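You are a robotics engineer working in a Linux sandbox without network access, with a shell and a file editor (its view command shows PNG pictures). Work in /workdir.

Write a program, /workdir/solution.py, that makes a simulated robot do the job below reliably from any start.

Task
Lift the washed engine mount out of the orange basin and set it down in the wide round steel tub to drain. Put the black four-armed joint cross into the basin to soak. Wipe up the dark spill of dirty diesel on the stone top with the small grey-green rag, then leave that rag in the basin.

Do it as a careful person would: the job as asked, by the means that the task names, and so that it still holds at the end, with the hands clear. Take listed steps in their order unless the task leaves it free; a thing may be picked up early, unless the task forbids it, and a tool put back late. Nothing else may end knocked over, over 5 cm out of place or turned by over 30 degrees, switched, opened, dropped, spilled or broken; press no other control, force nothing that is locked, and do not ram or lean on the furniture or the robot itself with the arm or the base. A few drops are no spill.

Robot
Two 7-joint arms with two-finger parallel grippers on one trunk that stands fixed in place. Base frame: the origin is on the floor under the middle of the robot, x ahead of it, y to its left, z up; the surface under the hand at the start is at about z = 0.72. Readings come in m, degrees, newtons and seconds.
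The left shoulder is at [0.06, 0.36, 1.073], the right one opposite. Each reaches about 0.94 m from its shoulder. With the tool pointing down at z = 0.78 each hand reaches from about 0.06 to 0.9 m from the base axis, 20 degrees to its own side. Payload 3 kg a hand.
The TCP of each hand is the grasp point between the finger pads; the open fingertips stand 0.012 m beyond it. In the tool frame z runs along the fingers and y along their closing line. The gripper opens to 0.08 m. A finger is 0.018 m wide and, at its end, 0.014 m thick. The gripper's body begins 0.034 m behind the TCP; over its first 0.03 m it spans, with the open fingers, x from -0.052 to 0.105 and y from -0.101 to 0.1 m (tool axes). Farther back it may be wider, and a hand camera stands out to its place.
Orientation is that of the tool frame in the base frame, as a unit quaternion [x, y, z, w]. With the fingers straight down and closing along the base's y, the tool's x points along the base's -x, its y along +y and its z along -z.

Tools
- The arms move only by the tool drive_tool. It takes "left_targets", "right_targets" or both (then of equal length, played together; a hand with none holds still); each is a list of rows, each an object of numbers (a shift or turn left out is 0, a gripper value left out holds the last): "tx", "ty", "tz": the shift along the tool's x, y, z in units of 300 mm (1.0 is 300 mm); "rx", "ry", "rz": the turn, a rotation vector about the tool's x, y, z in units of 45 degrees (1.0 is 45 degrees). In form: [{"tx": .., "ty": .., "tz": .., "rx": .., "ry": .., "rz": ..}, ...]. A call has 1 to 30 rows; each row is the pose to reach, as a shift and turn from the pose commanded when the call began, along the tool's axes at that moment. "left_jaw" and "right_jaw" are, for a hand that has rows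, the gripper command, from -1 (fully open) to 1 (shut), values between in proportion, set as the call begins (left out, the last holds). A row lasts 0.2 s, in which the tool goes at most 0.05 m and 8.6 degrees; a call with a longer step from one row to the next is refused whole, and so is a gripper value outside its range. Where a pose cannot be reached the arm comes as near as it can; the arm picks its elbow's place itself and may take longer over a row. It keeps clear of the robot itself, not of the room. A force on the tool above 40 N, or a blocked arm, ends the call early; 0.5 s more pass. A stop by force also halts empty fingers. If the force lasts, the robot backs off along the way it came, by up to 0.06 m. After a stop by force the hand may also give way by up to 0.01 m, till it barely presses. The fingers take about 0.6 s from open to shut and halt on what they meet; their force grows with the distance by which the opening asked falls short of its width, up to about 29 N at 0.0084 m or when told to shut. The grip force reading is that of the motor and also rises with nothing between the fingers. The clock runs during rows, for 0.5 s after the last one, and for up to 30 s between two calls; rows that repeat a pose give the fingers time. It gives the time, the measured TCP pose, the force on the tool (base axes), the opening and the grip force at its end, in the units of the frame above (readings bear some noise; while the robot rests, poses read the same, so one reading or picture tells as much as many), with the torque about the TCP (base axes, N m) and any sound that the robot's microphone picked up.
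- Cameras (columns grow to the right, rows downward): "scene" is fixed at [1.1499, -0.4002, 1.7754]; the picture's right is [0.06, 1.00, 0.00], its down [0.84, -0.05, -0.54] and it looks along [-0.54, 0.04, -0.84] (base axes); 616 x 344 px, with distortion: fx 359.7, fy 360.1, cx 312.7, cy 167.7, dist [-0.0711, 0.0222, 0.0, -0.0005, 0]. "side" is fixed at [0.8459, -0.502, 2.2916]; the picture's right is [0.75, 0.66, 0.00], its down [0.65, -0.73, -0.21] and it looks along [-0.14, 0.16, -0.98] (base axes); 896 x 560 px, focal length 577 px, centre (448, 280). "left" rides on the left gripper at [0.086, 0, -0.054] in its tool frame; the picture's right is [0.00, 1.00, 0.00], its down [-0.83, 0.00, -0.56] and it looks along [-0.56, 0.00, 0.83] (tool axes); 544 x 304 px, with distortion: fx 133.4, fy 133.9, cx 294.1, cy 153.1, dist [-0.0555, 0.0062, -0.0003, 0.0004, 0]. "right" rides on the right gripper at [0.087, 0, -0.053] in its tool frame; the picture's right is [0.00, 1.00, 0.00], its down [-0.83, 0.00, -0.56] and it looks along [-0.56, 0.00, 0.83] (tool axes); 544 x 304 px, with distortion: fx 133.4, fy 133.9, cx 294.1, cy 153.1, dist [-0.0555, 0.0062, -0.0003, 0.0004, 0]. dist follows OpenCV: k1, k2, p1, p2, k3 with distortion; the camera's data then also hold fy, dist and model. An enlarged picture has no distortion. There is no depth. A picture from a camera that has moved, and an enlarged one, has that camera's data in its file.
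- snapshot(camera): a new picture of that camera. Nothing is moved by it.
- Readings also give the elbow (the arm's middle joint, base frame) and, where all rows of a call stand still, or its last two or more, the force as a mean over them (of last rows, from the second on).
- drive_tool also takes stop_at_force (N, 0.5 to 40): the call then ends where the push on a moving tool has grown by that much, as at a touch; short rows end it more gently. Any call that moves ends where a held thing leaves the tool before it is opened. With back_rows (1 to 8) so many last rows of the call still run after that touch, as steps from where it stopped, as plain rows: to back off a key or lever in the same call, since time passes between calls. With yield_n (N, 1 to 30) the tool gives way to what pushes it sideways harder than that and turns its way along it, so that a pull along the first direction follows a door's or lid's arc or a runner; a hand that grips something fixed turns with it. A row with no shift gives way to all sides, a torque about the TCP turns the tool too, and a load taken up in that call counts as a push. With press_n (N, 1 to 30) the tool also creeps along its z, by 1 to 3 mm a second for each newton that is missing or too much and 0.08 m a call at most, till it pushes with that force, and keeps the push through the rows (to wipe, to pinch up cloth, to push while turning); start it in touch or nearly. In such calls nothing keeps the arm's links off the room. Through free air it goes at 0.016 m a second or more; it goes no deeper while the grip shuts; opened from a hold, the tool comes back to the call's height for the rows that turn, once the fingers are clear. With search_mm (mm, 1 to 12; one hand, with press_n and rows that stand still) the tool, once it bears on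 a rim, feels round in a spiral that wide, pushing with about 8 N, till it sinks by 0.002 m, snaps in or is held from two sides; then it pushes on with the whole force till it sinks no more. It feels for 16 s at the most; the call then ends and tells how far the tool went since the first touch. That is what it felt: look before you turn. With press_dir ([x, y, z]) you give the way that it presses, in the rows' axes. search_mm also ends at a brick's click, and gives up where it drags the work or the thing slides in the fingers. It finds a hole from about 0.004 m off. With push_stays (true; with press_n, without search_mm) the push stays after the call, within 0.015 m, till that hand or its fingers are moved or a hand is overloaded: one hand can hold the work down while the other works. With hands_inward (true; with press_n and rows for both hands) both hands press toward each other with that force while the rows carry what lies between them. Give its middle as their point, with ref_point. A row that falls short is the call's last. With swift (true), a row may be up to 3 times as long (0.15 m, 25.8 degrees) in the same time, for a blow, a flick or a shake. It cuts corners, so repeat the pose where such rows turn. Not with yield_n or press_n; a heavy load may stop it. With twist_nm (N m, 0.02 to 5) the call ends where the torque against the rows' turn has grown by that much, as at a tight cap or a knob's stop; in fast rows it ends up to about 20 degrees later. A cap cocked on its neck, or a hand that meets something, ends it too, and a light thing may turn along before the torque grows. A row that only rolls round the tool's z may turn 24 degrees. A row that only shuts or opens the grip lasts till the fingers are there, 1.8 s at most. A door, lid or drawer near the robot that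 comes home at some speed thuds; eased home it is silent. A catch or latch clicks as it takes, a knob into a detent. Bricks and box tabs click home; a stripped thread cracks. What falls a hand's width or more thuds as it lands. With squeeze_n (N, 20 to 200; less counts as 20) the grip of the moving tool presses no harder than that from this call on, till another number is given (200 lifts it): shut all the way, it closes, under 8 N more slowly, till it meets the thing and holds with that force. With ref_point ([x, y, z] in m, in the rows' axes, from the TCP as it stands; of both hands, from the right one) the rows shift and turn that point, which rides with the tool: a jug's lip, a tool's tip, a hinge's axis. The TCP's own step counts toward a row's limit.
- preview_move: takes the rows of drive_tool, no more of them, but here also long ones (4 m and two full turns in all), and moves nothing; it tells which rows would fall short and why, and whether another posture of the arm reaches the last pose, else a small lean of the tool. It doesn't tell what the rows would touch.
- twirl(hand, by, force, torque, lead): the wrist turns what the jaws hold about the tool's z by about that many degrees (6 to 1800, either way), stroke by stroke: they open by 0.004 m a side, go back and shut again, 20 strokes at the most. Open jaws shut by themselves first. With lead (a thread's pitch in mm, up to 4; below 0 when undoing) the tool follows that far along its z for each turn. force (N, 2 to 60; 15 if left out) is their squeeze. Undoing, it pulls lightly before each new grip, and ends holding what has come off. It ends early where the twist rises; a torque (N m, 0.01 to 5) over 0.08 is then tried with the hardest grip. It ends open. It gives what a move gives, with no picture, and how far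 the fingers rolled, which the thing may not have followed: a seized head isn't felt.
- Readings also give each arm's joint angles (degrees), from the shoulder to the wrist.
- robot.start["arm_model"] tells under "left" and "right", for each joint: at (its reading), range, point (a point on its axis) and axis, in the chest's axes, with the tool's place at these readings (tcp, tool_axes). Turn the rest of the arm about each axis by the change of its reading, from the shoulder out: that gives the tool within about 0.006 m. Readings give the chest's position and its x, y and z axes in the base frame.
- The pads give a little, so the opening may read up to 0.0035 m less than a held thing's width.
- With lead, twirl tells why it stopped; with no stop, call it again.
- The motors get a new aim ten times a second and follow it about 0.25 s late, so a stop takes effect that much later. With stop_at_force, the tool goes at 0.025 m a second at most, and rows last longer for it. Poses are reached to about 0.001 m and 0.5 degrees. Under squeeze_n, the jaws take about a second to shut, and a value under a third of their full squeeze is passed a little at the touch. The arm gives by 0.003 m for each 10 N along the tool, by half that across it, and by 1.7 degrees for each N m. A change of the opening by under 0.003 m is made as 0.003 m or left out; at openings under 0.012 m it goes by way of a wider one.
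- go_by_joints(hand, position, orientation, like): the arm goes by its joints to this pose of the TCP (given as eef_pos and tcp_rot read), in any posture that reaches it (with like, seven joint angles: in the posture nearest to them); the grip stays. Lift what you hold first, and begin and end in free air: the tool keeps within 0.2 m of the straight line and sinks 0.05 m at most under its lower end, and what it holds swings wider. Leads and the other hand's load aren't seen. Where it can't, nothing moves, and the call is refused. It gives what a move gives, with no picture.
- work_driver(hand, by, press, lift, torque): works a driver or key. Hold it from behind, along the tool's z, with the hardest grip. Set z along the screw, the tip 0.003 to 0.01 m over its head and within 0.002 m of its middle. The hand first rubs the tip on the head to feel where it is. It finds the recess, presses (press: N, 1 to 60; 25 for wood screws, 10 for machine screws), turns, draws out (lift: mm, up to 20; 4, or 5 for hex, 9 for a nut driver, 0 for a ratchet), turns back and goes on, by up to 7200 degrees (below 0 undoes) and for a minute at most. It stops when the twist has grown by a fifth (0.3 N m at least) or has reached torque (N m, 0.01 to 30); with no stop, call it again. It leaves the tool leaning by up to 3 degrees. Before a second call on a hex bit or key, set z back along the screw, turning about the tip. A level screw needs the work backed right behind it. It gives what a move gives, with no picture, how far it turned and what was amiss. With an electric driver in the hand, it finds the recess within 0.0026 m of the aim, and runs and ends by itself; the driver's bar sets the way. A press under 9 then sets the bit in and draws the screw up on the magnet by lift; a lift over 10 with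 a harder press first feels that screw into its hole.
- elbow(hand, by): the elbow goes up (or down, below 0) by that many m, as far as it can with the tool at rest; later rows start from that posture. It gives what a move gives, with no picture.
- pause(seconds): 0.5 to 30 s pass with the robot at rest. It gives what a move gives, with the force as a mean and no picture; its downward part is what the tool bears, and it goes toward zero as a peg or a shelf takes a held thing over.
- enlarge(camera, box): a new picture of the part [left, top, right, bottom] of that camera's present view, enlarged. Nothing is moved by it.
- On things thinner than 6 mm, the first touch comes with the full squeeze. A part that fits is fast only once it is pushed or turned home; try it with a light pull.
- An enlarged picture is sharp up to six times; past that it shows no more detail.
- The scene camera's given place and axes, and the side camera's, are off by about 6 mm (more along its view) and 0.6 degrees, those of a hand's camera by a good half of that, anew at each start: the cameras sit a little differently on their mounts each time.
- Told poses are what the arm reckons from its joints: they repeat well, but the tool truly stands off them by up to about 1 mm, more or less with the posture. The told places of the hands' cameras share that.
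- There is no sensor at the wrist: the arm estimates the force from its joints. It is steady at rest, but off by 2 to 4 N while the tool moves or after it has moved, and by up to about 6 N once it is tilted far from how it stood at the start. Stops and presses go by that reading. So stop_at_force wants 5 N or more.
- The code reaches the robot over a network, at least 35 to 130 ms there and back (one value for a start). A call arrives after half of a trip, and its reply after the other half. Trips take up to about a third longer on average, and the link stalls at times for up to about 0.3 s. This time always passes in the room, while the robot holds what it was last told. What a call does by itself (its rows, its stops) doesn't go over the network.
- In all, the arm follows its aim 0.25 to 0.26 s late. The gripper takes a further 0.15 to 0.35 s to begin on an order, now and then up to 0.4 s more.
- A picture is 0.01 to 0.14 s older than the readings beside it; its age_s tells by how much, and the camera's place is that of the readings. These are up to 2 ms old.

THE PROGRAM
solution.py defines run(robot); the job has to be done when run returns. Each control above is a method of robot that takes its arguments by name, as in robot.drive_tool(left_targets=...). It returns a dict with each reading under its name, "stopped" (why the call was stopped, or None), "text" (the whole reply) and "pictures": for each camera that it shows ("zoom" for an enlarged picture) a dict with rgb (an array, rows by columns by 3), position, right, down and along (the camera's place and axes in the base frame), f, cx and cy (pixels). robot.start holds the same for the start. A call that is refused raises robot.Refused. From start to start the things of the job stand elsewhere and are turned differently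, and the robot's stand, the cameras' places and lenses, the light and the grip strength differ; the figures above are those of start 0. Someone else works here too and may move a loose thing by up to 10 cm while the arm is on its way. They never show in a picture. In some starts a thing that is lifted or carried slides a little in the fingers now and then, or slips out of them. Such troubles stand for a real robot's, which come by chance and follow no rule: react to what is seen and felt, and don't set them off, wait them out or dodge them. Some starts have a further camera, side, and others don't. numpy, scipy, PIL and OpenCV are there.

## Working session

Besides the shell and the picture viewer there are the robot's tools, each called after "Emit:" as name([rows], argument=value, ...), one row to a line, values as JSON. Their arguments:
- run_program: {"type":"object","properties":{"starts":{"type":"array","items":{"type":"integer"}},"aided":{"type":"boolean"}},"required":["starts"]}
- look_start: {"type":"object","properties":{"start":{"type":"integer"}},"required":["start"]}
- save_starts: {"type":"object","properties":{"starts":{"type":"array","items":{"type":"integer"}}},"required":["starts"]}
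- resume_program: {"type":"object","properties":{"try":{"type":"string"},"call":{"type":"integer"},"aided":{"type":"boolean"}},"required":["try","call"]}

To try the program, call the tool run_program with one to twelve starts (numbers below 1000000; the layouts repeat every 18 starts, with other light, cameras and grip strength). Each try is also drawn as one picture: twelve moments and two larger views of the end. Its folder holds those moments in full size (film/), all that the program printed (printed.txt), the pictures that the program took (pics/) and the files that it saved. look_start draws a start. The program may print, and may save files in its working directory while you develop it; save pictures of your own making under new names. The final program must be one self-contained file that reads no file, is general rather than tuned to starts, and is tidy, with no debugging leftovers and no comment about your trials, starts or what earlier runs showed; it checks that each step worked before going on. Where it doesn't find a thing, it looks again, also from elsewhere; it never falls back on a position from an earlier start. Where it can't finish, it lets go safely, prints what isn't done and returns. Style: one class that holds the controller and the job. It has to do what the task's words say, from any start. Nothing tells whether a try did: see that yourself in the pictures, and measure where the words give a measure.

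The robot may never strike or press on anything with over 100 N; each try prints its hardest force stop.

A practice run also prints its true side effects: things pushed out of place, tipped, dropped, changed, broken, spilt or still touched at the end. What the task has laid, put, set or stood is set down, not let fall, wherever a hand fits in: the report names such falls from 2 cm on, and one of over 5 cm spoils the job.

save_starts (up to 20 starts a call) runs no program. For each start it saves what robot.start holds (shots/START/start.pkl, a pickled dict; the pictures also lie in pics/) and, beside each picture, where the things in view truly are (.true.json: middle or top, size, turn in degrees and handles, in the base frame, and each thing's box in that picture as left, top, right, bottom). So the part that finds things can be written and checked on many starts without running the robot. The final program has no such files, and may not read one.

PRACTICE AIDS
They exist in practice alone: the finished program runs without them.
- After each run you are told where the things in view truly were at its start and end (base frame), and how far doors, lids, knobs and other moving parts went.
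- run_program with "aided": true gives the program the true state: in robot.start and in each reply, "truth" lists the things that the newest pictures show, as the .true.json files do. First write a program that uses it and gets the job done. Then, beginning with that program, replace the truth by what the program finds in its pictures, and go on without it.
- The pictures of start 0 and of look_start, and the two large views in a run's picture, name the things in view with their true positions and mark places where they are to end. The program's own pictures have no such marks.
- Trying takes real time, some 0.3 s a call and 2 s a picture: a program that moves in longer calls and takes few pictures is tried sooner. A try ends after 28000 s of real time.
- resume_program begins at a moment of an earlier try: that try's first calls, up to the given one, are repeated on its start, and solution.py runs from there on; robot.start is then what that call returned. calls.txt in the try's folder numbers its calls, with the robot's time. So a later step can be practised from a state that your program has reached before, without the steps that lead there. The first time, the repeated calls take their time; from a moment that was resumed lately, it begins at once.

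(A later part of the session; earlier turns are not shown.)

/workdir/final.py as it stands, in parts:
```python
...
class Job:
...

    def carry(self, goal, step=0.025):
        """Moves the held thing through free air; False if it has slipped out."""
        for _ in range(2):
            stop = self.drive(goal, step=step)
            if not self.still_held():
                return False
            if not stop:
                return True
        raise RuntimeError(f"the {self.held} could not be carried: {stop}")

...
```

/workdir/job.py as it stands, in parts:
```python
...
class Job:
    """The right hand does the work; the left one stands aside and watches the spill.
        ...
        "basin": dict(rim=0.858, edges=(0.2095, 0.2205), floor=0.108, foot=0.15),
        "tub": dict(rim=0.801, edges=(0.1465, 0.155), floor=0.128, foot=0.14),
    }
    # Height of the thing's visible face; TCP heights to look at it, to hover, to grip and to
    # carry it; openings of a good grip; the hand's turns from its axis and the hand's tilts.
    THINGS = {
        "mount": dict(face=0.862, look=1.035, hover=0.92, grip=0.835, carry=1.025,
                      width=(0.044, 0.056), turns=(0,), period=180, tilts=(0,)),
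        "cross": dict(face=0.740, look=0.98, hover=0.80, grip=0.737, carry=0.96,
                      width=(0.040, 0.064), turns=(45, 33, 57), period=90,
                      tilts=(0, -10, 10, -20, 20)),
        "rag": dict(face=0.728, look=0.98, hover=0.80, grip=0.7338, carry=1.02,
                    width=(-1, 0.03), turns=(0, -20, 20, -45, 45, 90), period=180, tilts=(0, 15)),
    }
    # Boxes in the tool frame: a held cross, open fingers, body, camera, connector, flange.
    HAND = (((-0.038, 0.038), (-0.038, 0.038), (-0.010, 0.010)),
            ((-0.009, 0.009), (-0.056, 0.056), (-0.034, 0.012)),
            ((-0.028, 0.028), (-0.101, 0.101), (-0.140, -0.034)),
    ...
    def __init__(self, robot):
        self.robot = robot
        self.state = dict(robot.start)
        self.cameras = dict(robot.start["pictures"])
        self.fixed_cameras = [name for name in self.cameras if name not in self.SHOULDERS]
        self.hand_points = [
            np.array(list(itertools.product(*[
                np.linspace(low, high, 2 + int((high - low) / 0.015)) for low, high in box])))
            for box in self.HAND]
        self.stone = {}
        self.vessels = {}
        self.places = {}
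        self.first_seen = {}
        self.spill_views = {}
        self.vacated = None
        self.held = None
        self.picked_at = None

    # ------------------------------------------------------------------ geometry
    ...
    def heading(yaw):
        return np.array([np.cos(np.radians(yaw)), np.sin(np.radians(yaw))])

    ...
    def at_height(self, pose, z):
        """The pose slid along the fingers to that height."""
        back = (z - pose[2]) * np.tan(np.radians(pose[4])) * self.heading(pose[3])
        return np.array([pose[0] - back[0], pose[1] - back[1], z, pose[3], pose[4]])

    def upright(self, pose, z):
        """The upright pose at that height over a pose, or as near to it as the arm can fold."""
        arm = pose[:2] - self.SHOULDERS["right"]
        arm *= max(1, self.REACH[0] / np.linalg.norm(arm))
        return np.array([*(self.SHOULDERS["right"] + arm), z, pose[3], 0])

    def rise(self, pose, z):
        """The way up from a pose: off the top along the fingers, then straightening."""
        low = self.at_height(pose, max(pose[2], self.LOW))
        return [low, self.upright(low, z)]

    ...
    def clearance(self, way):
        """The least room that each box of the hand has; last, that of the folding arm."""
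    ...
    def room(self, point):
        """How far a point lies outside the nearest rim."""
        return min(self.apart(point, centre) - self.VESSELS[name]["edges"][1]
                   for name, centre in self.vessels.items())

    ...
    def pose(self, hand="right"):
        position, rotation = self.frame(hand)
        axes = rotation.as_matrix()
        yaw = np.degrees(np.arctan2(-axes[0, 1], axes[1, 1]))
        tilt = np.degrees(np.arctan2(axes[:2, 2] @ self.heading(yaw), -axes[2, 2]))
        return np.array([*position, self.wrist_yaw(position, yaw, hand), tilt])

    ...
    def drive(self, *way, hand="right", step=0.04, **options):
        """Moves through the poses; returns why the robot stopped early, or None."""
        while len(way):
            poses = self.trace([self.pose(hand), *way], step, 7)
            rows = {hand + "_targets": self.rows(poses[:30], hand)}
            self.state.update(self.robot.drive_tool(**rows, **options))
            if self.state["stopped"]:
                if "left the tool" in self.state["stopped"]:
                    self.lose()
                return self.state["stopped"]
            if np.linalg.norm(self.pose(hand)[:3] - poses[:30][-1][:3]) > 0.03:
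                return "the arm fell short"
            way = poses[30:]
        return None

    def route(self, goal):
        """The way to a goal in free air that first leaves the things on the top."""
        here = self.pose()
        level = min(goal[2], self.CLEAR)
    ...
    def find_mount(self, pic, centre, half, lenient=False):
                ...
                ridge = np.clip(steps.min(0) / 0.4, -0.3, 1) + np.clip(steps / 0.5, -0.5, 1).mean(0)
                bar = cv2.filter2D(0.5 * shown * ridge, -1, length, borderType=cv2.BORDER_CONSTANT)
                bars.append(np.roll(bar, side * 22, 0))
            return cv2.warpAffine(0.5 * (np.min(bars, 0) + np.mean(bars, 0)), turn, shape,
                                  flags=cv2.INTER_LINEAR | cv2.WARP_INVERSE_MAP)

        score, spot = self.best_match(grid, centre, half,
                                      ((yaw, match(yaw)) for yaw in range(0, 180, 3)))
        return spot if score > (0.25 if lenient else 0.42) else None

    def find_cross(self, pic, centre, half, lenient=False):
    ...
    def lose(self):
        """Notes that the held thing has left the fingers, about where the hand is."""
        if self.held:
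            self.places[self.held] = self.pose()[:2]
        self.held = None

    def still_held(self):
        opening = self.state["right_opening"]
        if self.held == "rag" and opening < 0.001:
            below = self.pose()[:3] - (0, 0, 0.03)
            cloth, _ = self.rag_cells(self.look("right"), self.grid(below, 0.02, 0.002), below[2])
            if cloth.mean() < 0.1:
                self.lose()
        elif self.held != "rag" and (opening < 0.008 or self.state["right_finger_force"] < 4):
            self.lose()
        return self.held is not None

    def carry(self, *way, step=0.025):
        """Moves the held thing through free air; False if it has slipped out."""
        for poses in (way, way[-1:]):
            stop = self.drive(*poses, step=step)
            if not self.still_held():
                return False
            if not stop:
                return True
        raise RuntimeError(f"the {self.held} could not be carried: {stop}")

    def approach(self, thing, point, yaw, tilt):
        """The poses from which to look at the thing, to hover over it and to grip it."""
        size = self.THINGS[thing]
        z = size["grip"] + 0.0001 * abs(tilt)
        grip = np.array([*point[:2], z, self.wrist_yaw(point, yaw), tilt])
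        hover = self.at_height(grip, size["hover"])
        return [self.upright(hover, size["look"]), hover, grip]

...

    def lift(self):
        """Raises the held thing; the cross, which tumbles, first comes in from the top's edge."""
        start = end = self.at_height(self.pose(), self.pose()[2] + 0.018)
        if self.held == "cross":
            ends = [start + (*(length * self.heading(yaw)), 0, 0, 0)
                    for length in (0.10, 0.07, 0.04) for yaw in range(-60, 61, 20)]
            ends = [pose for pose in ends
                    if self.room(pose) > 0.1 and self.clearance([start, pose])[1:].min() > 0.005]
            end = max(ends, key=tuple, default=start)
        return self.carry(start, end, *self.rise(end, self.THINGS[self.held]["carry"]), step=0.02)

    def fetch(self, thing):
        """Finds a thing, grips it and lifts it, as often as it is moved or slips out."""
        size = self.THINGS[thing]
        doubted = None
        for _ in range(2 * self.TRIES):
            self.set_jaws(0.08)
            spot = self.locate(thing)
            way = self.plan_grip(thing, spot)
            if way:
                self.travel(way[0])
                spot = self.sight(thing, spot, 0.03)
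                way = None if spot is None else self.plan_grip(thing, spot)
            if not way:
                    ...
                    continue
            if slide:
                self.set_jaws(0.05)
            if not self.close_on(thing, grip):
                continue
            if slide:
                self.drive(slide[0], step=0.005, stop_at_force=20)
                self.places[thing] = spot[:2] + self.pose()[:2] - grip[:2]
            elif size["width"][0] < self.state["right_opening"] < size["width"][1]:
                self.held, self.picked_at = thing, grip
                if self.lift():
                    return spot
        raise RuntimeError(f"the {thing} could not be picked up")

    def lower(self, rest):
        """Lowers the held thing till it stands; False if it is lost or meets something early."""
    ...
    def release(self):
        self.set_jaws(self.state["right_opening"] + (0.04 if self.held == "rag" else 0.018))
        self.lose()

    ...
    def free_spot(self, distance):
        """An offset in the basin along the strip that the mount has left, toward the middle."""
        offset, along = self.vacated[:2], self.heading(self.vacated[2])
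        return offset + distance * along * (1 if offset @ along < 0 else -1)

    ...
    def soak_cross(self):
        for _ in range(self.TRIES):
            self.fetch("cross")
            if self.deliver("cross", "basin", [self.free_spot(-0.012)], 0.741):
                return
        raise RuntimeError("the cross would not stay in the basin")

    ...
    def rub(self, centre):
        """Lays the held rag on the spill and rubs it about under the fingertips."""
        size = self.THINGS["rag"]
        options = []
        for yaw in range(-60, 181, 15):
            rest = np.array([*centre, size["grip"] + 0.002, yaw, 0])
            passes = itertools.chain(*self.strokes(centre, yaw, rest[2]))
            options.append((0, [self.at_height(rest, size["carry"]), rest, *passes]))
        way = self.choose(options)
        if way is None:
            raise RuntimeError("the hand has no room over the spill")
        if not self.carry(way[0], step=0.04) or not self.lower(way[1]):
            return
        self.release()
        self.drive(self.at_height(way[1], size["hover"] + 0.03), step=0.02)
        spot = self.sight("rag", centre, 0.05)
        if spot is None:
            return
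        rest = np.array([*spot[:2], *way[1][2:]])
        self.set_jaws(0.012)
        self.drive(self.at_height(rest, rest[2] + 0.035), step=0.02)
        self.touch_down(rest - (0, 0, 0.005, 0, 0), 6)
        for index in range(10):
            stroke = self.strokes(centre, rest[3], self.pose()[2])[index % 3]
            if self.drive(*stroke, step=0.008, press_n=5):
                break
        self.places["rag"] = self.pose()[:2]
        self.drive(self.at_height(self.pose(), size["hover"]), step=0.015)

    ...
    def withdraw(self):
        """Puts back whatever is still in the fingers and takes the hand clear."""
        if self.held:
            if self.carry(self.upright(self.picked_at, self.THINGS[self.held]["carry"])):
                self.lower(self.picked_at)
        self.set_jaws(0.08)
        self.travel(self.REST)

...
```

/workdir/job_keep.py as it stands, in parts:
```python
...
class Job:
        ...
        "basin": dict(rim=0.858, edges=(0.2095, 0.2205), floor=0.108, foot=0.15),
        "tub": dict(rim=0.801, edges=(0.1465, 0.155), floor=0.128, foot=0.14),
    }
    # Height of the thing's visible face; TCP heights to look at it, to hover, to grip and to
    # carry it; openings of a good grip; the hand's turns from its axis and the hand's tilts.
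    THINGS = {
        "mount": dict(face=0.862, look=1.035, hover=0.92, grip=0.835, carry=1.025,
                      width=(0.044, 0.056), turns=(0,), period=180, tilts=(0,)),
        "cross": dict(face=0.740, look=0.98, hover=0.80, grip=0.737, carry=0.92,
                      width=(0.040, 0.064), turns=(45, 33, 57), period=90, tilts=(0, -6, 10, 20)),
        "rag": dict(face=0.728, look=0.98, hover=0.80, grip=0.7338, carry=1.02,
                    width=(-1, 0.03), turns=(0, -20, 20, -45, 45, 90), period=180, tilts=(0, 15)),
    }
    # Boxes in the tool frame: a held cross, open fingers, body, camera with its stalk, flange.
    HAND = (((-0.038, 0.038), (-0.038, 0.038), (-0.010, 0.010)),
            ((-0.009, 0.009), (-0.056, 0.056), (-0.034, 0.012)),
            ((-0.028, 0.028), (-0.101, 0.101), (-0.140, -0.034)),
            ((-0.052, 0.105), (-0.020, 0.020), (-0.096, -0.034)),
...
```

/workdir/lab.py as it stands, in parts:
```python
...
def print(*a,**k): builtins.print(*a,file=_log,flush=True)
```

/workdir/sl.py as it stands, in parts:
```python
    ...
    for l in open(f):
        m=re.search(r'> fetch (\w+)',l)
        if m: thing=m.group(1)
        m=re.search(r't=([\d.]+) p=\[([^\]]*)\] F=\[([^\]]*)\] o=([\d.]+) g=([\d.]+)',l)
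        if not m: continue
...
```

```bash
cd /workdir; for s in 5 7; do echo == $s; grep -E "drive|find_mount|set_jaws|best_m" runs/036_start$s/log.txt | sed -E 's/; the commanded pose[^|]*//; s/\(right hand\): //; s/drive .*step=/drive step=/' | cut -c1-200 | sed -n '16,60p'; done
```

```text
== 5
  drive step=0.030 -> None | t=20.2 p=[0.6,-0.47,0.919,-59.745,-0.34] F=[2.1, -0.6, -0.4] o=0.08 g=0.0
  best_match  -> [0.830,[0.601,-0.468,120.]]
  find_mount <pic right> [0.6,-0.47,120.] 0.030 lenient=True -> [0.601,-0.468,120.]
  drive step=0.003 stop_at_force=8 -> None | t=26.6 p=[0.599,-0.47,0.84,-60.101,-0.016] F=[0.9, 1.3, -1.2] o=0.08 g=0.1
  drive step=0.002 stop_at_force=6 -> None | t=28.1 p=[0.6,-0.47,0.836,-60.101,0.016] F=[-0.8, 0.9, 0.8] o=0.08 g=0.1
  set_jaws 0  -> None | t=29.9 p=[0.602,-0.47,0.836,-60.002,0.031] F=[4.6, 1.6, -0.7] o=0.0499 g=44.8
  drive step=0.020 -> stopped in row 7 the held thing left the tool| t=31.8 p=[0.6,-0.47,0.917,-60.1,0.084] F=[1.0, 0.5, -0.6] o=0.0 g=34.6
  set_jaws 0.080  -> None | t=34.0 p=[0.6,-0.47,0.918,-60.1,0.084] F=[1.0, 1.0, -0.5] o=0.08 g=0.0
    drive [0.6,-0.47,0.918,-60.1,0.084] [0.6,-0.47,0.96,-60.1,0.] [0.600,-0.470,1.035,0,0]  -> None | t=36.9 p=[0.6,-0.471,1.034,0.115,-0.115] F=[0.0, -0.7, 0.5] o=0.08 g=0.1
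    best_match  -> [0.780,[0.603,-0.473,120.]]
    find_mount <pic right> [0.6,-0.47] 0.120  -> [0.603,-0.473,120.]
  drive [0.603,-0.473,1.035,-60.,0.]  -> None | t=40.5 p=[0.602,-0.473,1.035,-60.257,-0.058] F=[0.3, 0.3, -1.1] o=0.08 g=0.1
  best_match  -> [0.909,[0.597,-0.473,120.]]
  find_mount <pic right> [0.603,-0.473,120.] 0.030  -> [0.597,-0.473,120.]
  drive [0.597,-0.473,1.035,-60.,0.]  -> None | t=42.0 p=[0.597,-0.473,1.035,-59.589,0.042] F=[2.3, 0.6, -1.4] o=0.08 g=0.1
  drive step=0.030 -> None | t=43.5 p=[0.596,-0.473,0.92,-60.101,-0.099] F=[-0.6, -0.3, -1.1] o=0.08 g=0.1
  best_match  -> [0.871,[0.598,-0.471,120.]]
  find_mount <pic right> [0.597,-0.473,120.] 0.030 lenient=True -> [0.598,-0.471,120.]
  drive step=0.003 stop_at_force=8 -> None | t=50.1 p=[0.597,-0.474,0.841,-60.101,0.] F=[1.3, 1.5, -0.4] o=0.08 g=0.0
  drive step=0.002 stop_at_force=6 -> None | t=51.5 p=[0.597,-0.473,0.835,-60.101,-0.099] F=[0.5, -0.7, -1.2] o=0.08 g=0.0
  set_jaws 0  -> None | t=53.4 p=[0.597,-0.472,0.836,-60.002,-0.057] F=[3.8, 1.9, -0.1] o=0.0499 g=45.4
  drive step=0.020 -> stopped in row 7 the held thing left the tool| t=55.5 p=[0.596,-0.473,0.932,-60.002,0.527] F=[1.2, 0.7, -0.2] o=0.0274 g=0.1
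  set_jaws 0.080  -> None | t=57.5 p=[0.596,-0.473,0.932,-60.003,0.428] F=[1.2, -0.4, -0.4] o=0.0798 g=0.0
    drive [0.596,-0.473,0.932,-60.003,0.428] [0.596,-0.473,0.96,-60.003,0.] [0.596,-0.473,1.035,0,0]  -> None | t=60.3 p=[0.596,-0.472,1.035,0.114,0.344] F=[0.2, 0.8, -0.4] o=0.0798 g=0.0
    best_match  -> [0.524,[0.649,-0.556,129.]]
    find_mount <pic right> [0.596,-0.473] 0.120  -> [0.649,-0.556,129.]
  drive [0.649,-0.556,1.035,-51.,0.]  -> None | t=63.6 p=[0.649,-0.556,1.035,-51.182,-0.364] F=[0.4, 0.3, -1.4] o=0.0798 g=0.1
  best_match  -> [0.552,[0.648,-0.558,126.]]
  find_mount <pic right> [0.649,-0.556,129.] 0.030  -> [0.648,-0.558,126.]
  drive [0.648,-0.558,1.035,-54.,0.]  -> None | t=65.0 p=[0.648,-0.557,1.034,-53.847,0.204] F=[1.5, -0.1, -0.4] o=0.0798 g=0.0
  drive step=0.030 -> None | t=66.4 p=[0.648,-0.557,0.921,-54.257,0.102] F=[0.0, 0.5, -1.1] o=0.0798 g=0.0
  best_match  -> [0.391,[0.643,-0.554,132.]]
  find_mount <pic right> [0.648,-0.558,126.] 0.030 lenient=True -> [0.643,-0.554,132.]
  drive step=0.003 stop_at_force=8 -> None | t=72.9 p=[0.648,-0.557,0.84,-53.745,0.] F=[0.4, 0.6, 0.3] o=0.0798 g=0.1
  drive step=0.002 stop_at_force=6 -> None | t=74.1 p=[0.648,-0.558,0.835,-54.258,0.] F=[0.3, 1.6, 0.7] o=0.0798 g=0.0
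  set_jaws 0  -> None | t=76.0 p=[0.648,-0.558,0.836,-54.258,0.052] F=[0.1, 2.4, 2.6] o=0.0501 g=45.4
  drive step=0.020 -> None | t=78.7 p=[0.649,-0.558,0.931,-54.103,-0.102] F=[1.0, 0.4, -18.7] o=0.0499 g=44.1
set_jaws 0.060  -> None | t=81.1 p=[0.648,-0.558,0.93,-54.103,-0.102] F=[0.6, 2.2, -0.6] o=0.06 g=0.2
set_jaws 0.080  -> None | t=85.1 p=[0.648,-0.558,0.93,-54.103,-0.102] F=[0.8, 2.2, -0.5] o=0.08 g=0.2
drive [0.648,-0.558,0.93,-54.103,-0.102] [0.648,-0.558,0.96,-54.103,0.] [0.648,-0.558,1.035,0,0]  -> None | t=87.7 p=[0.647,-0.558,1.035,0.229,0.001] F=[0.6, -1.1, 0.1] o=0.08 g=0.0
best_match  -> [0.426,[0.577,-0.48,132.]]
find_mount <pic right> [0.572,-0.47] 0.120  -> [0.577,-0.48,132.]
== 7
  drive step=0.030 -> None | t=17.9 p=[0.707,-0.474,0.92,-60.158,-0.016] F=[-0.3, 0.0, 1.6] o=0.0801 g=0.0
  best_match  -> [0.821,[0.708,-0.475,120.]]
  find_mount <pic right> [0.707,-0.475,120.] 0.030 lenient=True -> [0.708,-0.475,120.]
  drive step=0.003 stop_at_force=8 -> None | t=24.3 p=[0.707,-0.475,0.84,-59.902,0.157] F=[0.5, 0.2, 0.7] o=0.0801 g=0.0
  drive step=0.002 stop_at_force=6 -> None | t=25.7 p=[0.707,-0.475,0.835,-59.902,0.157] F=[-0.2, 0.8, 0.2] o=0.0801 g=0.0
  set_jaws 0  -> None | t=27.5 p=[0.706,-0.476,0.835,-60.001,-0.141] F=[-6.0, 1.5, 3.4] o=0.0501 g=30.9
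  drive step=0.020 -> stopped in row 7 the force on the tool passed its limit at 40 N (the reading | t=29.3 p=[0.709,-0.476,0.899,-59.999,0.309] F=[-0.4, -1.4, 0.4] o=0.0534 g=0.1
  set_jaws 0.080  -> None | t=31.3 p=[0.708,-0.476,0.892,-60.002,-0.145] F=[-0.2, -1.5, 0.6] o=0.0801 g=0.0
    drive [0.708,-0.476,0.892,-60.002,-0.145] [0.708,-0.476,0.96,-60.002,0.] [0.709,-0.476,1.035,0,0]  -> None | t=34.2 p=[0.709,-0.476,1.034,0.114,0.343] F=[-0.4, -0.4, 0.8] o=0.0801 g=0.1
    best_match  -> [0.773,[0.716,-0.461,123.]]
    find_mount <pic right> [0.709,-0.476] 0.120  -> [0.716,-0.461,123.]
  drive [0.716,-0.461,1.035,-57.,0.]  -> None | t=37.6 p=[0.716,-0.461,1.036,-57.23,-0.146] F=[-0.7, 0.2, 0.2] o=0.0801 g=0.0
  best_match  -> [0.858,[0.718,-0.468,123.]]
  find_mount <pic right> [0.716,-0.461,123.] 0.030  -> [0.718,-0.468,123.]
  drive [0.718,-0.468,1.035,-57.,0.]  -> None | t=38.8 p=[0.718,-0.468,1.034,-56.974,-0.302] F=[0.2, 0.0, 0.7] o=0.0801 g=0.1
  drive step=0.030 -> None | t=40.2 p=[0.719,-0.468,0.92,-56.974,0.256] F=[0.2, 0.1, 0.5] o=0.0801 g=0.1
  best_match  -> [0.837,[0.716,-0.465,123.]]
  find_mount <pic right> [0.718,-0.468,123.] 0.030 lenient=True -> [0.716,-0.465,123.]
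  drive step=0.003 stop_at_force=8 -> None | t=46.5 p=[0.718,-0.468,0.84,-56.974,0.256] F=[-0.7, -0.6, 1.9] o=0.0801 g=0.1
  drive step=0.002 stop_at_force=6 -> None | t=47.9 p=[0.718,-0.469,0.835,-56.974,-0.21] F=[-1.0, -0.4, 1.2] o=0.0801 g=0.0
  set_jaws 0  -> None | t=49.6 p=[0.717,-0.469,0.835,-57.129,-0.101] F=[-5.1, -2.1, 4.8] o=0.0501 g=31.1
  drive step=0.020 -> None | t=51.9 p=[0.718,-0.47,0.941,-56.974,-0.411] F=[-0.5, 0.5, -19.3] o=0.0501 g=31.0
set_jaws 0.060  -> None | t=53.6 p=[0.718,-0.469,0.943,-56.974,-0.21] F=[-0.2, -1.4, 0.4] o=0.06 g=0.1
set_jaws 0.080  -> None | t=57.5 p=[0.718,-0.469,0.943,-56.974,-0.21] F=[-0.1, -1.3, 0.4] o=0.0801 g=0.1
drive [0.718,-0.469,0.943,-56.974,-0.21] [0.718,-0.469,0.96,-56.974,0.] [0.718,-0.468,1.035,0,0]  -> None | t=60.0 p=[0.718,-0.468,1.035,0.229,-0.114] F=[0.1, -0.3, 0.2] o=0.0801 g=0.0
best_match  -> [0.302,[0.662,-0.444,138.]]
find_mount <pic right> [0.682,-0.464] 0.120  -> None
```

```bash
cd /workdir; cp job.py job_v034.py; python - <<'E'
import re,glob,collections
C=collections.Counter()
for f in sorted(glob.glob('runs/0[23]*/log.txt')):
    thing=None
    for l in open(f):
        m=re.search(r'> fetch (\w+)',l)
        if m: thing=m.group(1)
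        if 'set_jaws 0 ' in l and thing=='cross': C[round(float(re.search(r' o=([\d.]+)',l).group(1)),3)]+=1
print(sorted(C.items()))
s=open('job.py').read()
def rep(a,b):
    global s
    assert s.count(a)==1,a
    s=s.replace(a,b)
rep('''grip=0.737, carry=0.96,
                      width=(0.040, 0.064),''','''grip=0.737, carry=0.92,
                      width=(0.046, 0.065),''')
old=s[s.index('    def lift(self):'):s.index('    def fetch(self, thing):')]
rep(old,'''    def firm(self, thing):
        """Whether the opening is that of a good grip on the thing."""
        least, most = self.THINGS[thing]["width"]
        return least < self.state["right_opening"] < most

    def draw_in(self, grip):
        """The way that brings a thing in from the top's front edge, where there is room."""
        start = self.at_height(grip, grip[2] + 0.018)
        ends = [start + (*(length * self.heading(yaw)), 0, 0, 0)
                for length in (0.10, 0.07, 0.04) for yaw in range(-60, 61, 20)]
        ends = [pose for pose in ends
                if self.room(pose) > 0.1 and self.clearance([start, pose])[1:].min() > 0.005]
        return [start, max(ends, key=tuple)] if ends else []

    def lift(self, thing):
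        """Raises the gripped thing; False if it slips out, or slides and is put down again."""
        grip = self.pose()
        way = self.draw_in(grip) if thing == "cross" else []
        last = way[-1] if way else grip
        self.held, self.lifted_from = thing, self.at_height(last, grip[2])
        self.carry(*way, *self.rise(last, self.THINGS[thing]["carry"]), step=0.02)
        if self.held and not self.firm(thing):
            self.put_back()
        return self.held is not None

''')
rep('''            elif size["width"][0] < self.state["right_opening"] < size["width"][1]:
                self.held, self.picked_at = thing, grip
                if self.lift():
                    return spot
''','''            elif self.firm(thing) and self.lift(thing):
                return spot
''')
rep('''        size = self.THINGS[thing]
        doubted = None
''','''        doubted = None
''')
rep('''        self.picked_at = None
''','''        self.lifted_from = None
''')
rep('''        self.lose()

    def deliver(''','''        self.lose()

    def put_back(self):
        """Sets the held thing down where it was lifted from."""
        if self.carry(self.upright(self.lifted_from, self.THINGS[self.held]["carry"])):
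            self.lower(self.lifted_from)
        if self.held:
            self.release()

    def deliver(''')
rep('''        if self.held:
            if self.carry(self.upright(self.picked_at, self.THINGS[self.held]["carry"])):
                self.lower(self.picked_at)
''','''        if self.held:
            self.put_back()
''')
rep('''        if not self.carry(way[0], step=0.04) or not self.lower(way[1]):
''','''        if not self.carry(way[0], step=0.04) or not self.lower(way[1] + (0, 0, 0.006, 0, 0)):
''')
rep('''        return spot if score > (0.25 if lenient else 0.42) else None
''','''        needed = 0.42 if self.room(spot) < 0 else 0.55
        return spot if score > (0.25 if lenient else needed) else None
''')
open('job.py','w').write(s)
E
grep -n "picked_at" job.py; awk 'length>100' job.py; python -m pyflakes job.py 2>&1 | head; sed -n '/def lower/,/def deliver/p' job.py
```

```text
[(0.0, 3), (0.017, 3), (0.018, 17), (0.023, 1), (0.049, 24), (0.05, 19), (0.051, 1), (0.055, 6), (0.056, 7), (0.059, 8), (0.063, 4), (0.064, 1)]
python3.13: No module named pyflakes
    def lower(self, rest):
        """Lowers the held thing till it stands; False if it is lost or meets something early."""
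        sag, force = (0.05, 12) if self.held == "mount" else (0.09, 6)
        early = self.drive(self.at_height(rest, rest[2] + 0.045), step=0.005, stop_at_force=10)
        if not self.still_held() or early and self.pose()[2] > rest[2] + sag:
            return False
        self.touch_down(rest - (0, 0, 0.008, 0, 0), force)
        return self.held is not None

    def release(self):
        self.set_jaws(self.state["right_opening"] + (0.04 if self.held == "rag" else 0.018))
        self.lose()

    def put_back(self):
        """Sets the held thing down where it was lifted from."""
        if self.carry(self.upright(self.lifted_from, self.THINGS[self.held]["carry"])):
            self.lower(self.lifted_from)
        if self.held:
            self.release()

    def deliver(self, thing, vessel, offsets, rest_z):
```

```bash
cd /workdir; cat > h_slide.py <<'E'

def run(robot):
    pics = {}
    for cam in ("scene", "left", "right"):
        r = robot.snapshot(camera=cam); pics[cam] = r["pictures"][cam]
    robot.start = {**robot.start, **r, "pictures": pics}
    job = Job(robot)
    job.vessels = {"basin": np.array([0.746, -0.616]), "tub": np.array([0.796, -0.184])}
    job.first_seen["cross"] = np.array([0.425, -0.528, 40])
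    job.vacated = np.array([0.038, -0.004, 120])
    ok = job.lift("cross")
    print("lift", ok, job.state["right_opening"])
    if ok:
        print(job.deliver("cross", "basin", [job.free_spot(-0.012)], 0.741))
    else:
        job.soak_cross()
    job.withdraw()
E
cat job.py tail.py h_slide.py > solution.py
```

```text
(no output)
```

Emit:
resume_program(try="034_start4005", call=48)

```text
start 4005: the program ran to its end; ended at 124 s after 31 calls; force stops 0; side effects: none; picture: runs/037_start4005/film.png
truly, at the start (base frame, m): engine mount middle [0.797, -0.617, 0.793], turned 120.0 degrees; catch tub middle [0.799, -0.189, 0.76], turned 98.0 degrees; universal joint cross middle [0.426, -0.53, 0.733], turned -139.0 degrees; wash basin middle [0.75, -0.62, 0.789], turned -90.0 degrees; small rag middle [0.522, -0.075, 0.729], its own corners [[0.489, -0.115, 0.72], [0.491, -0.115, 0.72], [0.49, -0.116, 0.723], [0.49, -0.112, 0.728]], 23% lying open
truly, at the end (base frame, m): engine mount middle [0.8, -0.167, 0.793], turned -180.0 degrees; catch tub middle [0.799, -0.189, 0.76], turned 98.0 degrees; universal joint cross middle [0.79, -0.631, 0.737], turned -135.0 degrees; wash basin middle [0.75, -0.62, 0.789], turned -90.0 degrees; small rag middle [0.522, -0.075, 0.729], its own corners [[0.489, -0.115, 0.72], [0.491, -0.115, 0.72], [0.49, -0.116, 0.723], [0.49, -0.112, 0.728]], 23% lying open; pebble middle [0.584, 0.571, 0.952], turned 42.0 degrees
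lift False 0.0403
```

```bash
cd /workdir; grep -E "drive|set_jaws|find_cross|fetch|deliver" runs/037_start4005/log.txt | sed -E 's/; the commanded pose[^|]*//; s/\(right hand\): //' | cut -c1-280 | head -50
```

```text
drive [0.425,-0.528,0.755,-5.159,0.349] [0.475,-0.442,0.755,-5.159,0.349] [0.475,-0.442,0.8,-5.159,0.349] [0.475,-0.442,0.92,-5.159,0.] step=0.020 -> stopped in row 6 the held thing left the tool| t=78.4 p=[0.47,-0.447,0.756,-5.158,0.343] F=[0.2, -1.0, -0.1] o=0.0403 g=22.9
  > fetch cross 
    set_jaws 0.080  -> None | t=80.2 p=[0.47,-0.447,0.756,-5.158,0.343] F=[0.2, -1.5, -0.5] o=0.0799 g=0.0
      drive [0.47,-0.447,0.8,-5.158,0.343] [0.47,-0.447,0.96,-5.158,0.] [0.470,-0.447,0.980,0,0]  -> None | t=82.0 p=[0.47,-0.447,0.98,-0.229,0.] F=[0.7, 0.8, -2.2] o=0.0799 g=0.1
      find_cross <pic right> [0.47,-0.447] 0.120  -> [0.464,-0.444,40.]
    drive [0.464,-0.444,0.98,-5.,0.]  -> None | t=83.6 p=[0.465,-0.444,0.98,-4.815,0.] F=[-1.1, -0.1, 0.0] o=0.0799 g=0.1
    find_cross <pic right> [0.464,-0.444,40.] 0.030  -> [0.464,-0.444,40.]
    drive [0.464,-0.444,0.98,-5.,0.]  -> None | t=84.8 p=[0.464,-0.443,0.98,-5.158,0.] F=[-1.1, -0.5, -1.5] o=0.0799 g=0.0
    drive [0.464,-0.444,0.8,-5.,0.] step=0.030 -> None | t=86.6 p=[0.464,-0.444,0.799,-5.158,-0.114] F=[0.4, -1.0, 0.2] o=0.0799 g=0.0
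    find_cross <pic right> [0.464,-0.444,40.] 0.030 lenient=True -> [0.463,-0.443,40.]
    drive [0.464,-0.444,0.742,-5.,0.] step=0.003 stop_at_force=8 -> None | t=91.2 p=[0.464,-0.444,0.743,-4.586,-0.115] F=[0.2, -1.0, -1.3] o=0.0799 g=0.0
    drive [0.464,-0.444,0.737,-5.,0.] step=0.002 stop_at_force=6 -> None | t=92.6 p=[0.465,-0.443,0.737,-5.158,0.] F=[0.8, -1.4, -0.4] o=0.0799 g=0.1
    set_jaws 0  -> None | t=94.4 p=[0.465,-0.443,0.737,-5.158,0.] F=[0.7, -1.5, -0.4] o=0.0497 g=22.3
    drive [0.465,-0.443,0.755,-5.158,0.] [0.515,-0.357,0.755,-5.158,0.] [0.515,-0.357,0.8,-5.158,0.] [0.515,-0.357,0.92,-5.158,0.] step=0.020 -> None | t=98.0 p=[0.514,-0.357,0.92,-5.044,0.] F=[-0.1, -0.3, -5.2] o=0.0495 g=22.5
  < fetch  -> [0.464,-0.444,40.]
  > deliver cross basin [[0.044,-0.014]] 0.741 
    drive [0.79,-0.63,0.92,0.,0.] step=0.025 -> None | t=102.0 p=[0.79,-0.631,0.922,-0.344,0.229] F=[-0.6, 0.4, -2.7] o=0.0495 g=22.8
    drive [0.79,-0.63,0.786,0.,0.] step=0.005 stop_at_force=10 -> None | t=108.3 p=[0.789,-0.63,0.785,0.115,0.115] F=[0.3, 0.2, -1.6] o=0.0495 g=22.8
    drive [0.79,-0.63,0.733,0.,0.] step=0.002 stop_at_force=6 -> stopped in row 26 the force on the tool changed by as much as was asked; the | t=114.0 p=[0.79,-0.631,0.743,0.115,0.115] F=[0.4, 0.2, -3.7] o=0.0495 g=23.4
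    set_jaws 0.068  -> None | t=116.0 p=[0.79,-0.631,0.743,0.115,0.115] F=[-0.2, -0.2, -0.9] o=0.0675 g=0.1
    drive [0.79,-0.631,0.8,0.115,0.115] [0.79,-0.631,0.96,0.115,0.] [0.735,-0.610,0.980,0,0]  -> None | t=118.3 p=[0.736,-0.61,0.98,0.229,-0.229] F=[0.9, 0.0, -1.3] o=0.0675 g=0.2
    find_cross <pic right> [0.79,-0.63,0.741,0.,0.] 0.060  -> [0.792,-0.627,45.]
  < deliver  -> True
  set_jaws 0.080  -> None | t=120.4 p=[0.736,-0.609,0.98,0.23,-0.344] F=[1.1, -0.3, -0.9] o=0.0796 g=0.1
  drive [0.400,-0.450,1.150,0,0]  -> None | t=123.9 p=[0.401,-0.449,1.15,-0.344,-0.115] F=[0.0, 0.1, -2.2] o=0.0796 g=0.0
```

```bash
cd /workdir; python - <<'E'
s=open('job.py').read()
def rep(a,b):
    global s
    assert s.count(a)==1,a
    s=s.replace(a,b)
rep('''                if "left the tool" in self.state["stopped"]:
''','''                if "left the tool" in self.state["stopped"] and not self.pinching():
''')
rep('''    def still_held(self):
        opening = self.state["right_opening"]
        if self.held == "rag" and opening < 0.001:
''','''    def pinching(self):
        """Whether the fingers press on something solid."""
        return self.state["right_opening"] > 0.008 and self.state["right_finger_force"] > 4

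    def firm(self, thing):
        """Whether the opening is that of a good grip on the thing."""
        least, most = self.THINGS[thing]["width"]
        return least < self.state["right_opening"] < most

    def still_held(self):
        if self.held == "rag" and self.state["right_opening"] < 0.001:
''')
rep('''        elif self.held != "rag" and (opening < 0.008 or self.state["right_finger_force"] < 4):
''','''        elif self.held != "rag" and not self.pinching():
''')
rep('''    def firm(self, thing):
        """Whether the opening is that of a good grip on the thing."""
        least, most = self.THINGS[thing]["width"]
        return least < self.state["right_opening"] < most

    def draw_in(''','''    def draw_in(''')
rep('''        self.carry(*way, *self.rise(last, self.THINGS[thing]["carry"]), step=0.02)
        if self.held and not self.firm(thing):
            self.put_back()
        return self.held is not None
''','''        way += self.rise(last, self.THINGS[thing]["carry"])
        stop = self.drive(*way, step=0.02)
        if self.still_held() and not self.firm(thing):
            self.put_back()
        return self.held is not None and (not stop or self.carry(way[-1], step=0.02))
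''')
rep('''        if self.carry(self.upright(self.lifted_from, self.THINGS[self.held]["carry"])):
            self.lower(self.lifted_from)
''','''        above = self.upright(self.lifted_from, self.THINGS[self.held]["carry"])
        if self.pose()[2] < self.LOW or self.carry(above):
            self.lower(self.lifted_from)
''')
rep('''    def carry(self, *way, step=0.025):
        """Moves the held thing through free air; False if it has slipped out."""
        for poses in (way, way[-1:]):
            stop = self.drive(*poses, step=step)
''','''    def carry(self, goal, step=0.025):
        """Moves the held thing through free air; False if it has slipped out."""
        for _ in range(2):
            stop = self.drive(goal, step=step)
''')
open('job.py','w').write(s)
E
grep -n "self.carry(" job.py; awk 'length>100' job.py; cat job.py tail.py h_slide.py > solution.py
```

```text
694:        return self.held is not None and (not stop or self.carry(way[-1], step=0.02))
745:        if self.pose()[2] < self.LOW or self.carry(above):
761:            if not self.carry(way[0]):
770:            if not self.held or not self.carry(self.at_height(self.pose(), carry_z)):
823:        if not self.carry(way[0], step=0.04) or not self.lower(way[1] + (0, 0, 0.006, 0, 0)):
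847:            if not self.held or not self.carry(goal, step=0.04):
```

Emit:
resume_program(try="034_start4005", call=48)

```text
start 4005: the program ran to its end; ended at 106 s after 17 calls; force stops 0; side effects: none; picture: runs/038_start4005/film.png
truly, at the start (base frame, m): engine mount middle [0.797, -0.617, 0.793], turned 120.0 degrees; catch tub middle [0.799, -0.189, 0.76], turned 98.0 degrees; universal joint cross middle [0.426, -0.53, 0.733], turned -139.0 degrees; wash basin middle [0.75, -0.62, 0.789], turned -90.0 degrees; small rag middle [0.522, -0.075, 0.729], its own corners [[0.489, -0.115, 0.72], [0.491, -0.115, 0.72], [0.49, -0.116, 0.723], [0.49, -0.112, 0.728]], 23% lying open
truly, at the end (base frame, m): engine mount middle [0.8, -0.167, 0.793], turned -180.0 degrees; catch tub middle [0.799, -0.189, 0.76], turned 98.0 degrees; universal joint cross middle [0.79, -0.63, 0.737], turned -135.0 degrees; wash basin middle [0.75, -0.62, 0.789], turned -90.0 degrees; small rag middle [0.522, -0.075, 0.729], its own corners [[0.489, -0.115, 0.72], [0.491, -0.115, 0.72], [0.49, -0.116, 0.723], [0.49, -0.112, 0.728]], 23% lying open; pebble middle [0.584, 0.571, 0.952], turned 42.0 degrees
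lift True 0.0495
True
```

```bash
cd /workdir; grep -E "drive|set_jaws|find_cross|fetch|deliver" runs/038_start4005/log.txt | sed -E 's/; the commanded pose[^|]*//; s/\(right hand\): //' | cut -c1-280 | head -12; sed -n 48,52p runs/034_start4005/calls.txt
```

```text
drive [0.425,-0.528,0.755,-5.159,0.349] [0.475,-0.442,0.755,-5.159,0.349] [0.475,-0.442,0.8,-5.159,0.349] [0.475,-0.442,0.92,-5.159,0.] step=0.020 -> None | t=79.8 p=[0.474,-0.442,0.92,-4.7,0.096] F=[0.2, -1.4, -4.6] o=0.0495 g=22.6
> deliver cross basin [[0.044,-0.014]] 0.741 
  drive [0.79,-0.63,0.92,0.,0.] step=0.025 -> None | t=83.5 p=[0.789,-0.632,0.919,-0.458,-0.343] F=[-2.8, 0.3, -3.5] o=0.0495 g=22.6
  drive [0.79,-0.63,0.786,0.,0.] step=0.005 stop_at_force=10 -> None | t=89.7 p=[0.79,-0.631,0.786,-0.115,0.115] F=[-0.4, -0.9, -2.3] o=0.0495 g=22.7
  drive [0.79,-0.63,0.733,0.,0.] step=0.002 stop_at_force=6 -> stopped in row 26 the force on the tool changed by as much as was asked; the | t=95.6 p=[0.791,-0.63,0.742,0.459,0.23] F=[0.6, 0.2, -1.9] o=0.0495 g=22.9
  set_jaws 0.068  -> None | t=97.5 p=[0.79,-0.629,0.742,0.458,-0.228] F=[0.7, -0.7, -0.2] o=0.0675 g=0.0
  drive [0.79,-0.629,0.8,0.458,-0.228] [0.79,-0.629,0.96,0.458,0.] [0.735,-0.610,0.980,0,0]  -> None | t=100.5 p=[0.735,-0.61,0.98,-0.115,0.458] F=[0.6, -0.3, -1.2] o=0.0675 g=0.1
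  find_cross <pic right> [0.79,-0.63,0.741,0.,0.] 0.060  -> [0.792,-0.626,45.]
< deliver  -> True
  set_jaws 0.080  -> None | t=103.4 p=[0.735,-0.611,0.98,-0.115,0.458] F=[1.2, -0.6, -1.6] o=0.0799 g=0.0
  drive [0.400,-0.450,1.150,0,0]  -> None | t=106.4 p=[0.4,-0.449,1.151,-0.115,-0.] F=[1.6, -0.2, -0.6] o=0.0799 g=0.2
48 76.0 s drive_tool
49 80.0 s drive_tool
50 80.1 s preview_move
51 83.0 s drive_tool
52 85.0 s drive_tool
```

```bash
cd /workdir; sed -e 's/    ok = job.lift("cross")/    job.held, job.lifted_from = "cross", job.at_height(job.pose(), 0.737); print(job.still_held(), job.firm("cross")); job.put_back(); ok = job.held/' h_slide.py > h_slide2.py; cat job.py tail.py h_slide2.py > solution.py
```

```text
(no output)
```

Emit:
resume_program(try="034_start4005", call=49)

```text
start 4005: the program ran to its end; ended at 133 s after 34 calls; force stops 0; side effects: none; picture: runs/039_start4005/film.png
truly, at the start (base frame, m): engine mount middle [0.797, -0.617, 0.793], turned 120.0 degrees; catch tub middle [0.799, -0.189, 0.76], turned 98.0 degrees; universal joint cross middle [0.426, -0.53, 0.733], turned -139.0 degrees; wash basin middle [0.75, -0.62, 0.789], turned -90.0 degrees; small rag middle [0.522, -0.075, 0.729], its own corners [[0.489, -0.115, 0.72], [0.491, -0.115, 0.72], [0.49, -0.116, 0.723], [0.49, -0.112, 0.728]], 23% lying open
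truly, at the end (base frame, m): engine mount middle [0.8, -0.167, 0.793], turned -180.0 degrees; catch tub middle [0.799, -0.189, 0.76], turned 98.0 degrees; universal joint cross middle [0.79, -0.631, 0.737], turned -135.0 degrees; wash basin middle [0.75, -0.62, 0.789], turned -90.0 degrees; small rag middle [0.522, -0.075, 0.729], its own corners [[0.489, -0.115, 0.72], [0.491, -0.115, 0.72], [0.49, -0.116, 0.723], [0.49, -0.112, 0.728]], 23% lying open; pebble middle [0.584, 0.571, 0.952], turned 42.0 degrees
True False
lift None 0.0583
```

```bash
cd /workdir; grep -E "drive|set_jaws|find_cross|fetch|deliver" runs/039_start4005/log.txt | sed -E 's/; the commanded pose[^|]*//; s/\(right hand\): //' | cut -c1-280 | head -22
```

```text
drive [0.459,-0.467,0.782,-4.929,0.114] step=0.005 stop_at_force=10 -> None | t=79.8 p=[0.46,-0.468,0.781,-5.044,0.109] F=[-0.1, -1.6, -4.3] o=0.0403 g=23.2
drive [0.46,-0.467,0.729,-4.929,0.114] step=0.002 stop_at_force=6 -> stopped in row 15 the force on the tool changed by as much as was asked; the | t=83.4 p=[0.46,-0.467,0.756,-5.044,0.109] F=[-0.1, 0.2, -3.1] o=0.0403 g=22.6
drive [0.46,-0.467,0.729,-4.929,0.114] step=0.002 stop_at_force=6 -> stopped in row 3 the force on the tool changed by as much as was asked; the  | t=84.6 p=[0.459,-0.468,0.756,-5.044,0.12] F=[-0.5, -0.8, -3.7] o=0.0403 g=22.6
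set_jaws 0.058  -> None | t=86.2 p=[0.459,-0.468,0.756,-5.044,0.12] F=[-0.3, -0.9, -0.6] o=0.0583 g=0.1
  > fetch cross 
    set_jaws 0.080  -> None | t=88.0 p=[0.459,-0.468,0.756,-5.044,0.12] F=[0.1, -0.8, -0.5] o=0.0799 g=0.2
      drive [0.459,-0.467,0.8,-5.044,0.12] [0.459,-0.467,0.96,-5.044,0.] [0.459,-0.468,0.980,0,0]  -> None | t=89.8 p=[0.459,-0.467,0.979,0.229,0.114] F=[1.1, -0.3, -0.7] o=0.0799 g=0.0
      find_cross <pic right> [0.459,-0.468] 0.120  -> [0.453,-0.465,40.]
    drive [0.453,-0.465,0.98,-5.,0.]  -> None | t=91.4 p=[0.455,-0.465,0.981,-5.158,-0.224] F=[-0.1, -0.2, -1.2] o=0.0799 g=0.0
    find_cross <pic right> [0.453,-0.465,40.] 0.030  -> [0.453,-0.465,40.]
    drive [0.453,-0.465,0.98,-5.,0.]  -> None | t=92.6 p=[0.453,-0.464,0.98,-5.158,0.094] F=[1.5, -0.6, -0.5] o=0.0799 g=0.0
    drive [0.453,-0.465,0.8,-5.,0.] step=0.030 -> None | t=94.4 p=[0.453,-0.466,0.801,-5.044,0.01] F=[0.1, 1.0, 0.9] o=0.0799 g=0.0
    find_cross <pic right> [0.453,-0.465,40.] 0.030 lenient=True -> [0.452,-0.465,40.]
    drive [0.453,-0.465,0.742,-5.,0.] step=0.003 stop_at_force=8 -> None | t=99.2 p=[0.454,-0.465,0.742,-5.044,0.015] F=[1.6, -0.4, -0.5] o=0.0799 g=0.0
    drive [0.453,-0.465,0.737,-5.,0.] step=0.002 stop_at_force=6 -> None | t=100.4 p=[0.453,-0.465,0.736,-4.472,-0.132] F=[1.6, -0.9, -0.9] o=0.0799 g=0.0
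    set_jaws 0  -> None | t=102.4 p=[0.453,-0.465,0.737,-4.472,-0.132] F=[0.5, -0.8, -0.9] o=0.0497 g=22.9
    drive [0.453,-0.465,0.755,-4.472,-0.132] [0.503,-0.378,0.755,-4.472,-0.132] [0.503,-0.378,0.8,-4.472,-0.132] [0.503,-0.378,0.92,-4.472,0.] step=0.020 -> None | t=106.0 p=[0.503,-0.378,0.92,-4.471,0.009] F=[1.7, -0.7, -3.8] o=0.0497 g=22.1
  < fetch  -> [0.453,-0.465,40.]
  > deliver cross basin [[0.044,-0.014]] 0.741 
    drive [0.79,-0.63,0.92,0.,0.] step=0.025 -> None | t=109.9 p=[0.789,-0.63,0.919,-0.229,0.115] F=[-0.6, 0.1, -3.8] o=0.0495 g=22.7
    drive [0.79,-0.63,0.786,0.,0.] step=0.005 stop_at_force=10 -> None | t=116.1 p=[0.789,-0.631,0.786,-0.229,0.115] F=[0.3, 0.1, -2.9] o=0.0495 g=22.5
    drive [0.79,-0.63,0.733,0.,0.] step=0.002 stop_at_force=6 -> stopped in row 25 the force on the tool changed by as much as was asked; the | t=121.7 p=[0.791,-0.631,0.743,0.114,-0.114] F=[0.2, -1.1, -2.1] o=0.0495 g=22.3
```

```bash
cd /workdir; sed -n '/handling$/,/# -* the job/p' job.py | sed -n '1,45p;85,185p'; cp job.py solution.py; cp job.py job_v040.py; python -c "import solution"; wc -l solution.py
```

```text
    # ------------------------------------------------------------------- handling

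    def lose(self):
        """Notes that the held thing has left the fingers, about where the hand is."""
        if self.held:
            self.places[self.held] = self.pose()[:2]
        self.held = None

    def pinching(self):
        """Whether the fingers press on something solid."""
        return self.state["right_opening"] > 0.008 and self.state["right_finger_force"] > 4

    def firm(self, thing):
        """Whether the opening is that of a good grip on the thing."""
        least, most = self.THINGS[thing]["width"]
        return least < self.state["right_opening"] < most

    def still_held(self):
        if self.held == "rag" and self.state["right_opening"] < 0.001:
            below = self.pose()[:3] - (0, 0, 0.03)
            cloth, _ = self.rag_cells(self.look("right"), self.grid(below, 0.02, 0.002), below[2])
            if cloth.mean() < 0.1:
                self.lose()
        elif self.held != "rag" and not self.pinching():
            self.lose()
        return self.held is not None

    def carry(self, goal, step=0.025):
        """Moves the held thing through free air; False if it has slipped out."""
        for _ in range(2):
            stop = self.drive(goal, step=step)
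            if not self.still_held():
                return False
            if not stop:
                return True
        raise RuntimeError(f"the {self.held} could not be carried: {stop}")

    def approach(self, thing, point, yaw, tilt):
        """The poses from which to look at the thing, to hover over it and to grip it."""
        size = self.THINGS[thing]
        z = size["grip"] + 0.0001 * abs(tilt)
        grip = np.array([*point[:2], z, self.wrist_yaw(point, yaw), tilt])
        hover = self.at_height(grip, size["hover"])
        return [self.upright(hover, size["look"]), hover, grip]


    def draw_in(self, grip):
        """The way that brings a thing in from the top's front edge, where there is room."""
        start = self.at_height(grip, grip[2] + 0.018)
        ends = [start + (*(length * self.heading(yaw)), 0, 0, 0)
                for length in (0.10, 0.07, 0.04) for yaw in range(-60, 61, 20)]
        ends = [pose for pose in ends
                if self.room(pose) > 0.1 and self.clearance([start, pose])[1:].min() > 0.005]
        return [start, max(ends, key=tuple)] if ends else []

    def lift(self, thing):
        """Raises the gripped thing; False if it slips out, or slides and is put down again."""
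        grip = self.pose()
        way = self.draw_in(grip) if thing == "cross" else []
        last = way[-1] if way else grip
        self.held, self.lifted_from = thing, self.at_height(last, grip[2])
        way += self.rise(last, self.THINGS[thing]["carry"])
        stop = self.drive(*way, step=0.02)
        if self.still_held() and not self.firm(thing):
            self.put_back()
        return self.held is not None and (not stop or self.carry(way[-1], step=0.02))

    def fetch(self, thing):
        """Finds a thing, grips it and lifts it, as often as it is moved or slips out."""
        doubted = None
        for _ in range(2 * self.TRIES):
            self.set_jaws(0.08)
            spot = self.locate(thing)
            way = self.plan_grip(thing, spot)
            if way:
                self.travel(way[0])
                spot = self.sight(thing, spot, 0.03)
                way = None if spot is None else self.plan_grip(thing, spot)
            if not way:
                continue
            look, hover, grip, *slide = way
            self.travel(look)
            if self.drive(hover, step=0.03):
                continue
            if doubted is None or self.apart(spot, doubted) > 0.01:
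                near = self.sight(thing, spot, 0.03, lenient=True)
                if near is None or self.apart(near, spot) > 0.012:
                    doubted = spot
                    continue
            if slide:
                self.set_jaws(0.05)
            if not self.close_on(thing, grip):
                continue
            if slide:
                self.drive(slide[0], step=0.005, stop_at_force=20)
                self.places[thing] = spot[:2] + self.pose()[:2] - grip[:2]
            elif self.firm(thing) and self.lift(thing):
                return spot
        raise RuntimeError(f"the {thing} could not be picked up")

    def lower(self, rest):
        """Lowers the held thing till it stands; False if it is lost or meets something early."""
        sag, force = (0.05, 12) if self.held == "mount" else (0.09, 6)
        early = self.drive(self.at_height(rest, rest[2] + 0.045), step=0.005, stop_at_force=10)
        if not self.still_held() or early and self.pose()[2] > rest[2] + sag:
            return False
        self.touch_down(rest - (0, 0, 0.008, 0, 0), force)
        return self.held is not None

    def release(self):
        self.set_jaws(self.state["right_opening"] + (0.04 if self.held == "rag" else 0.018))
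        self.lose()

    def put_back(self):
        """Sets the held thing down where it was lifted from."""
        above = self.upright(self.lifted_from, self.THINGS[self.held]["carry"])
        if self.pose()[2] < self.LOW or self.carry(above):
            self.lower(self.lifted_from)
        if self.held:
            self.release()

    def deliver(self, thing, vessel, offsets, rest_z):
        """Takes a held thing to the first reachable offset from a vessel's middle and leaves it."""
        carry_z = self.THINGS[thing]["carry"]
        for _ in range(self.TRIES):
            options = []
            for (rank, offset), yaw in itertools.product(enumerate(offsets), (0, 45, -45, 90)):
                rest = np.array([*(self.vessels[vessel] + offset), rest_z, yaw, 0])
                options.append((rank + abs(yaw) / 20, [self.at_height(rest, carry_z), rest]))
            way = self.choose(options)
            if way is None:
                raise RuntimeError(f"the hand cannot reach into the {vessel}")
            if not self.carry(way[0]):
                return False
            if self.vessel_moved(vessel):
                continue
            if self.lower(way[1]) and not self.vessel_moved(vessel):
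                self.release()
                self.travel(self.over(way[1], self.THINGS[thing]["look"]))
                spot = self.sight(thing, way[1], 0.06)
                return spot is not None and self.inside(vessel, spot)
            if not self.held or not self.carry(self.at_height(self.pose(), carry_z)):
                return False
        raise RuntimeError(f"something is in the way of the {thing} in the {vessel}")

    # -------------------------------------------------------------------- the job
906 solution.py
```

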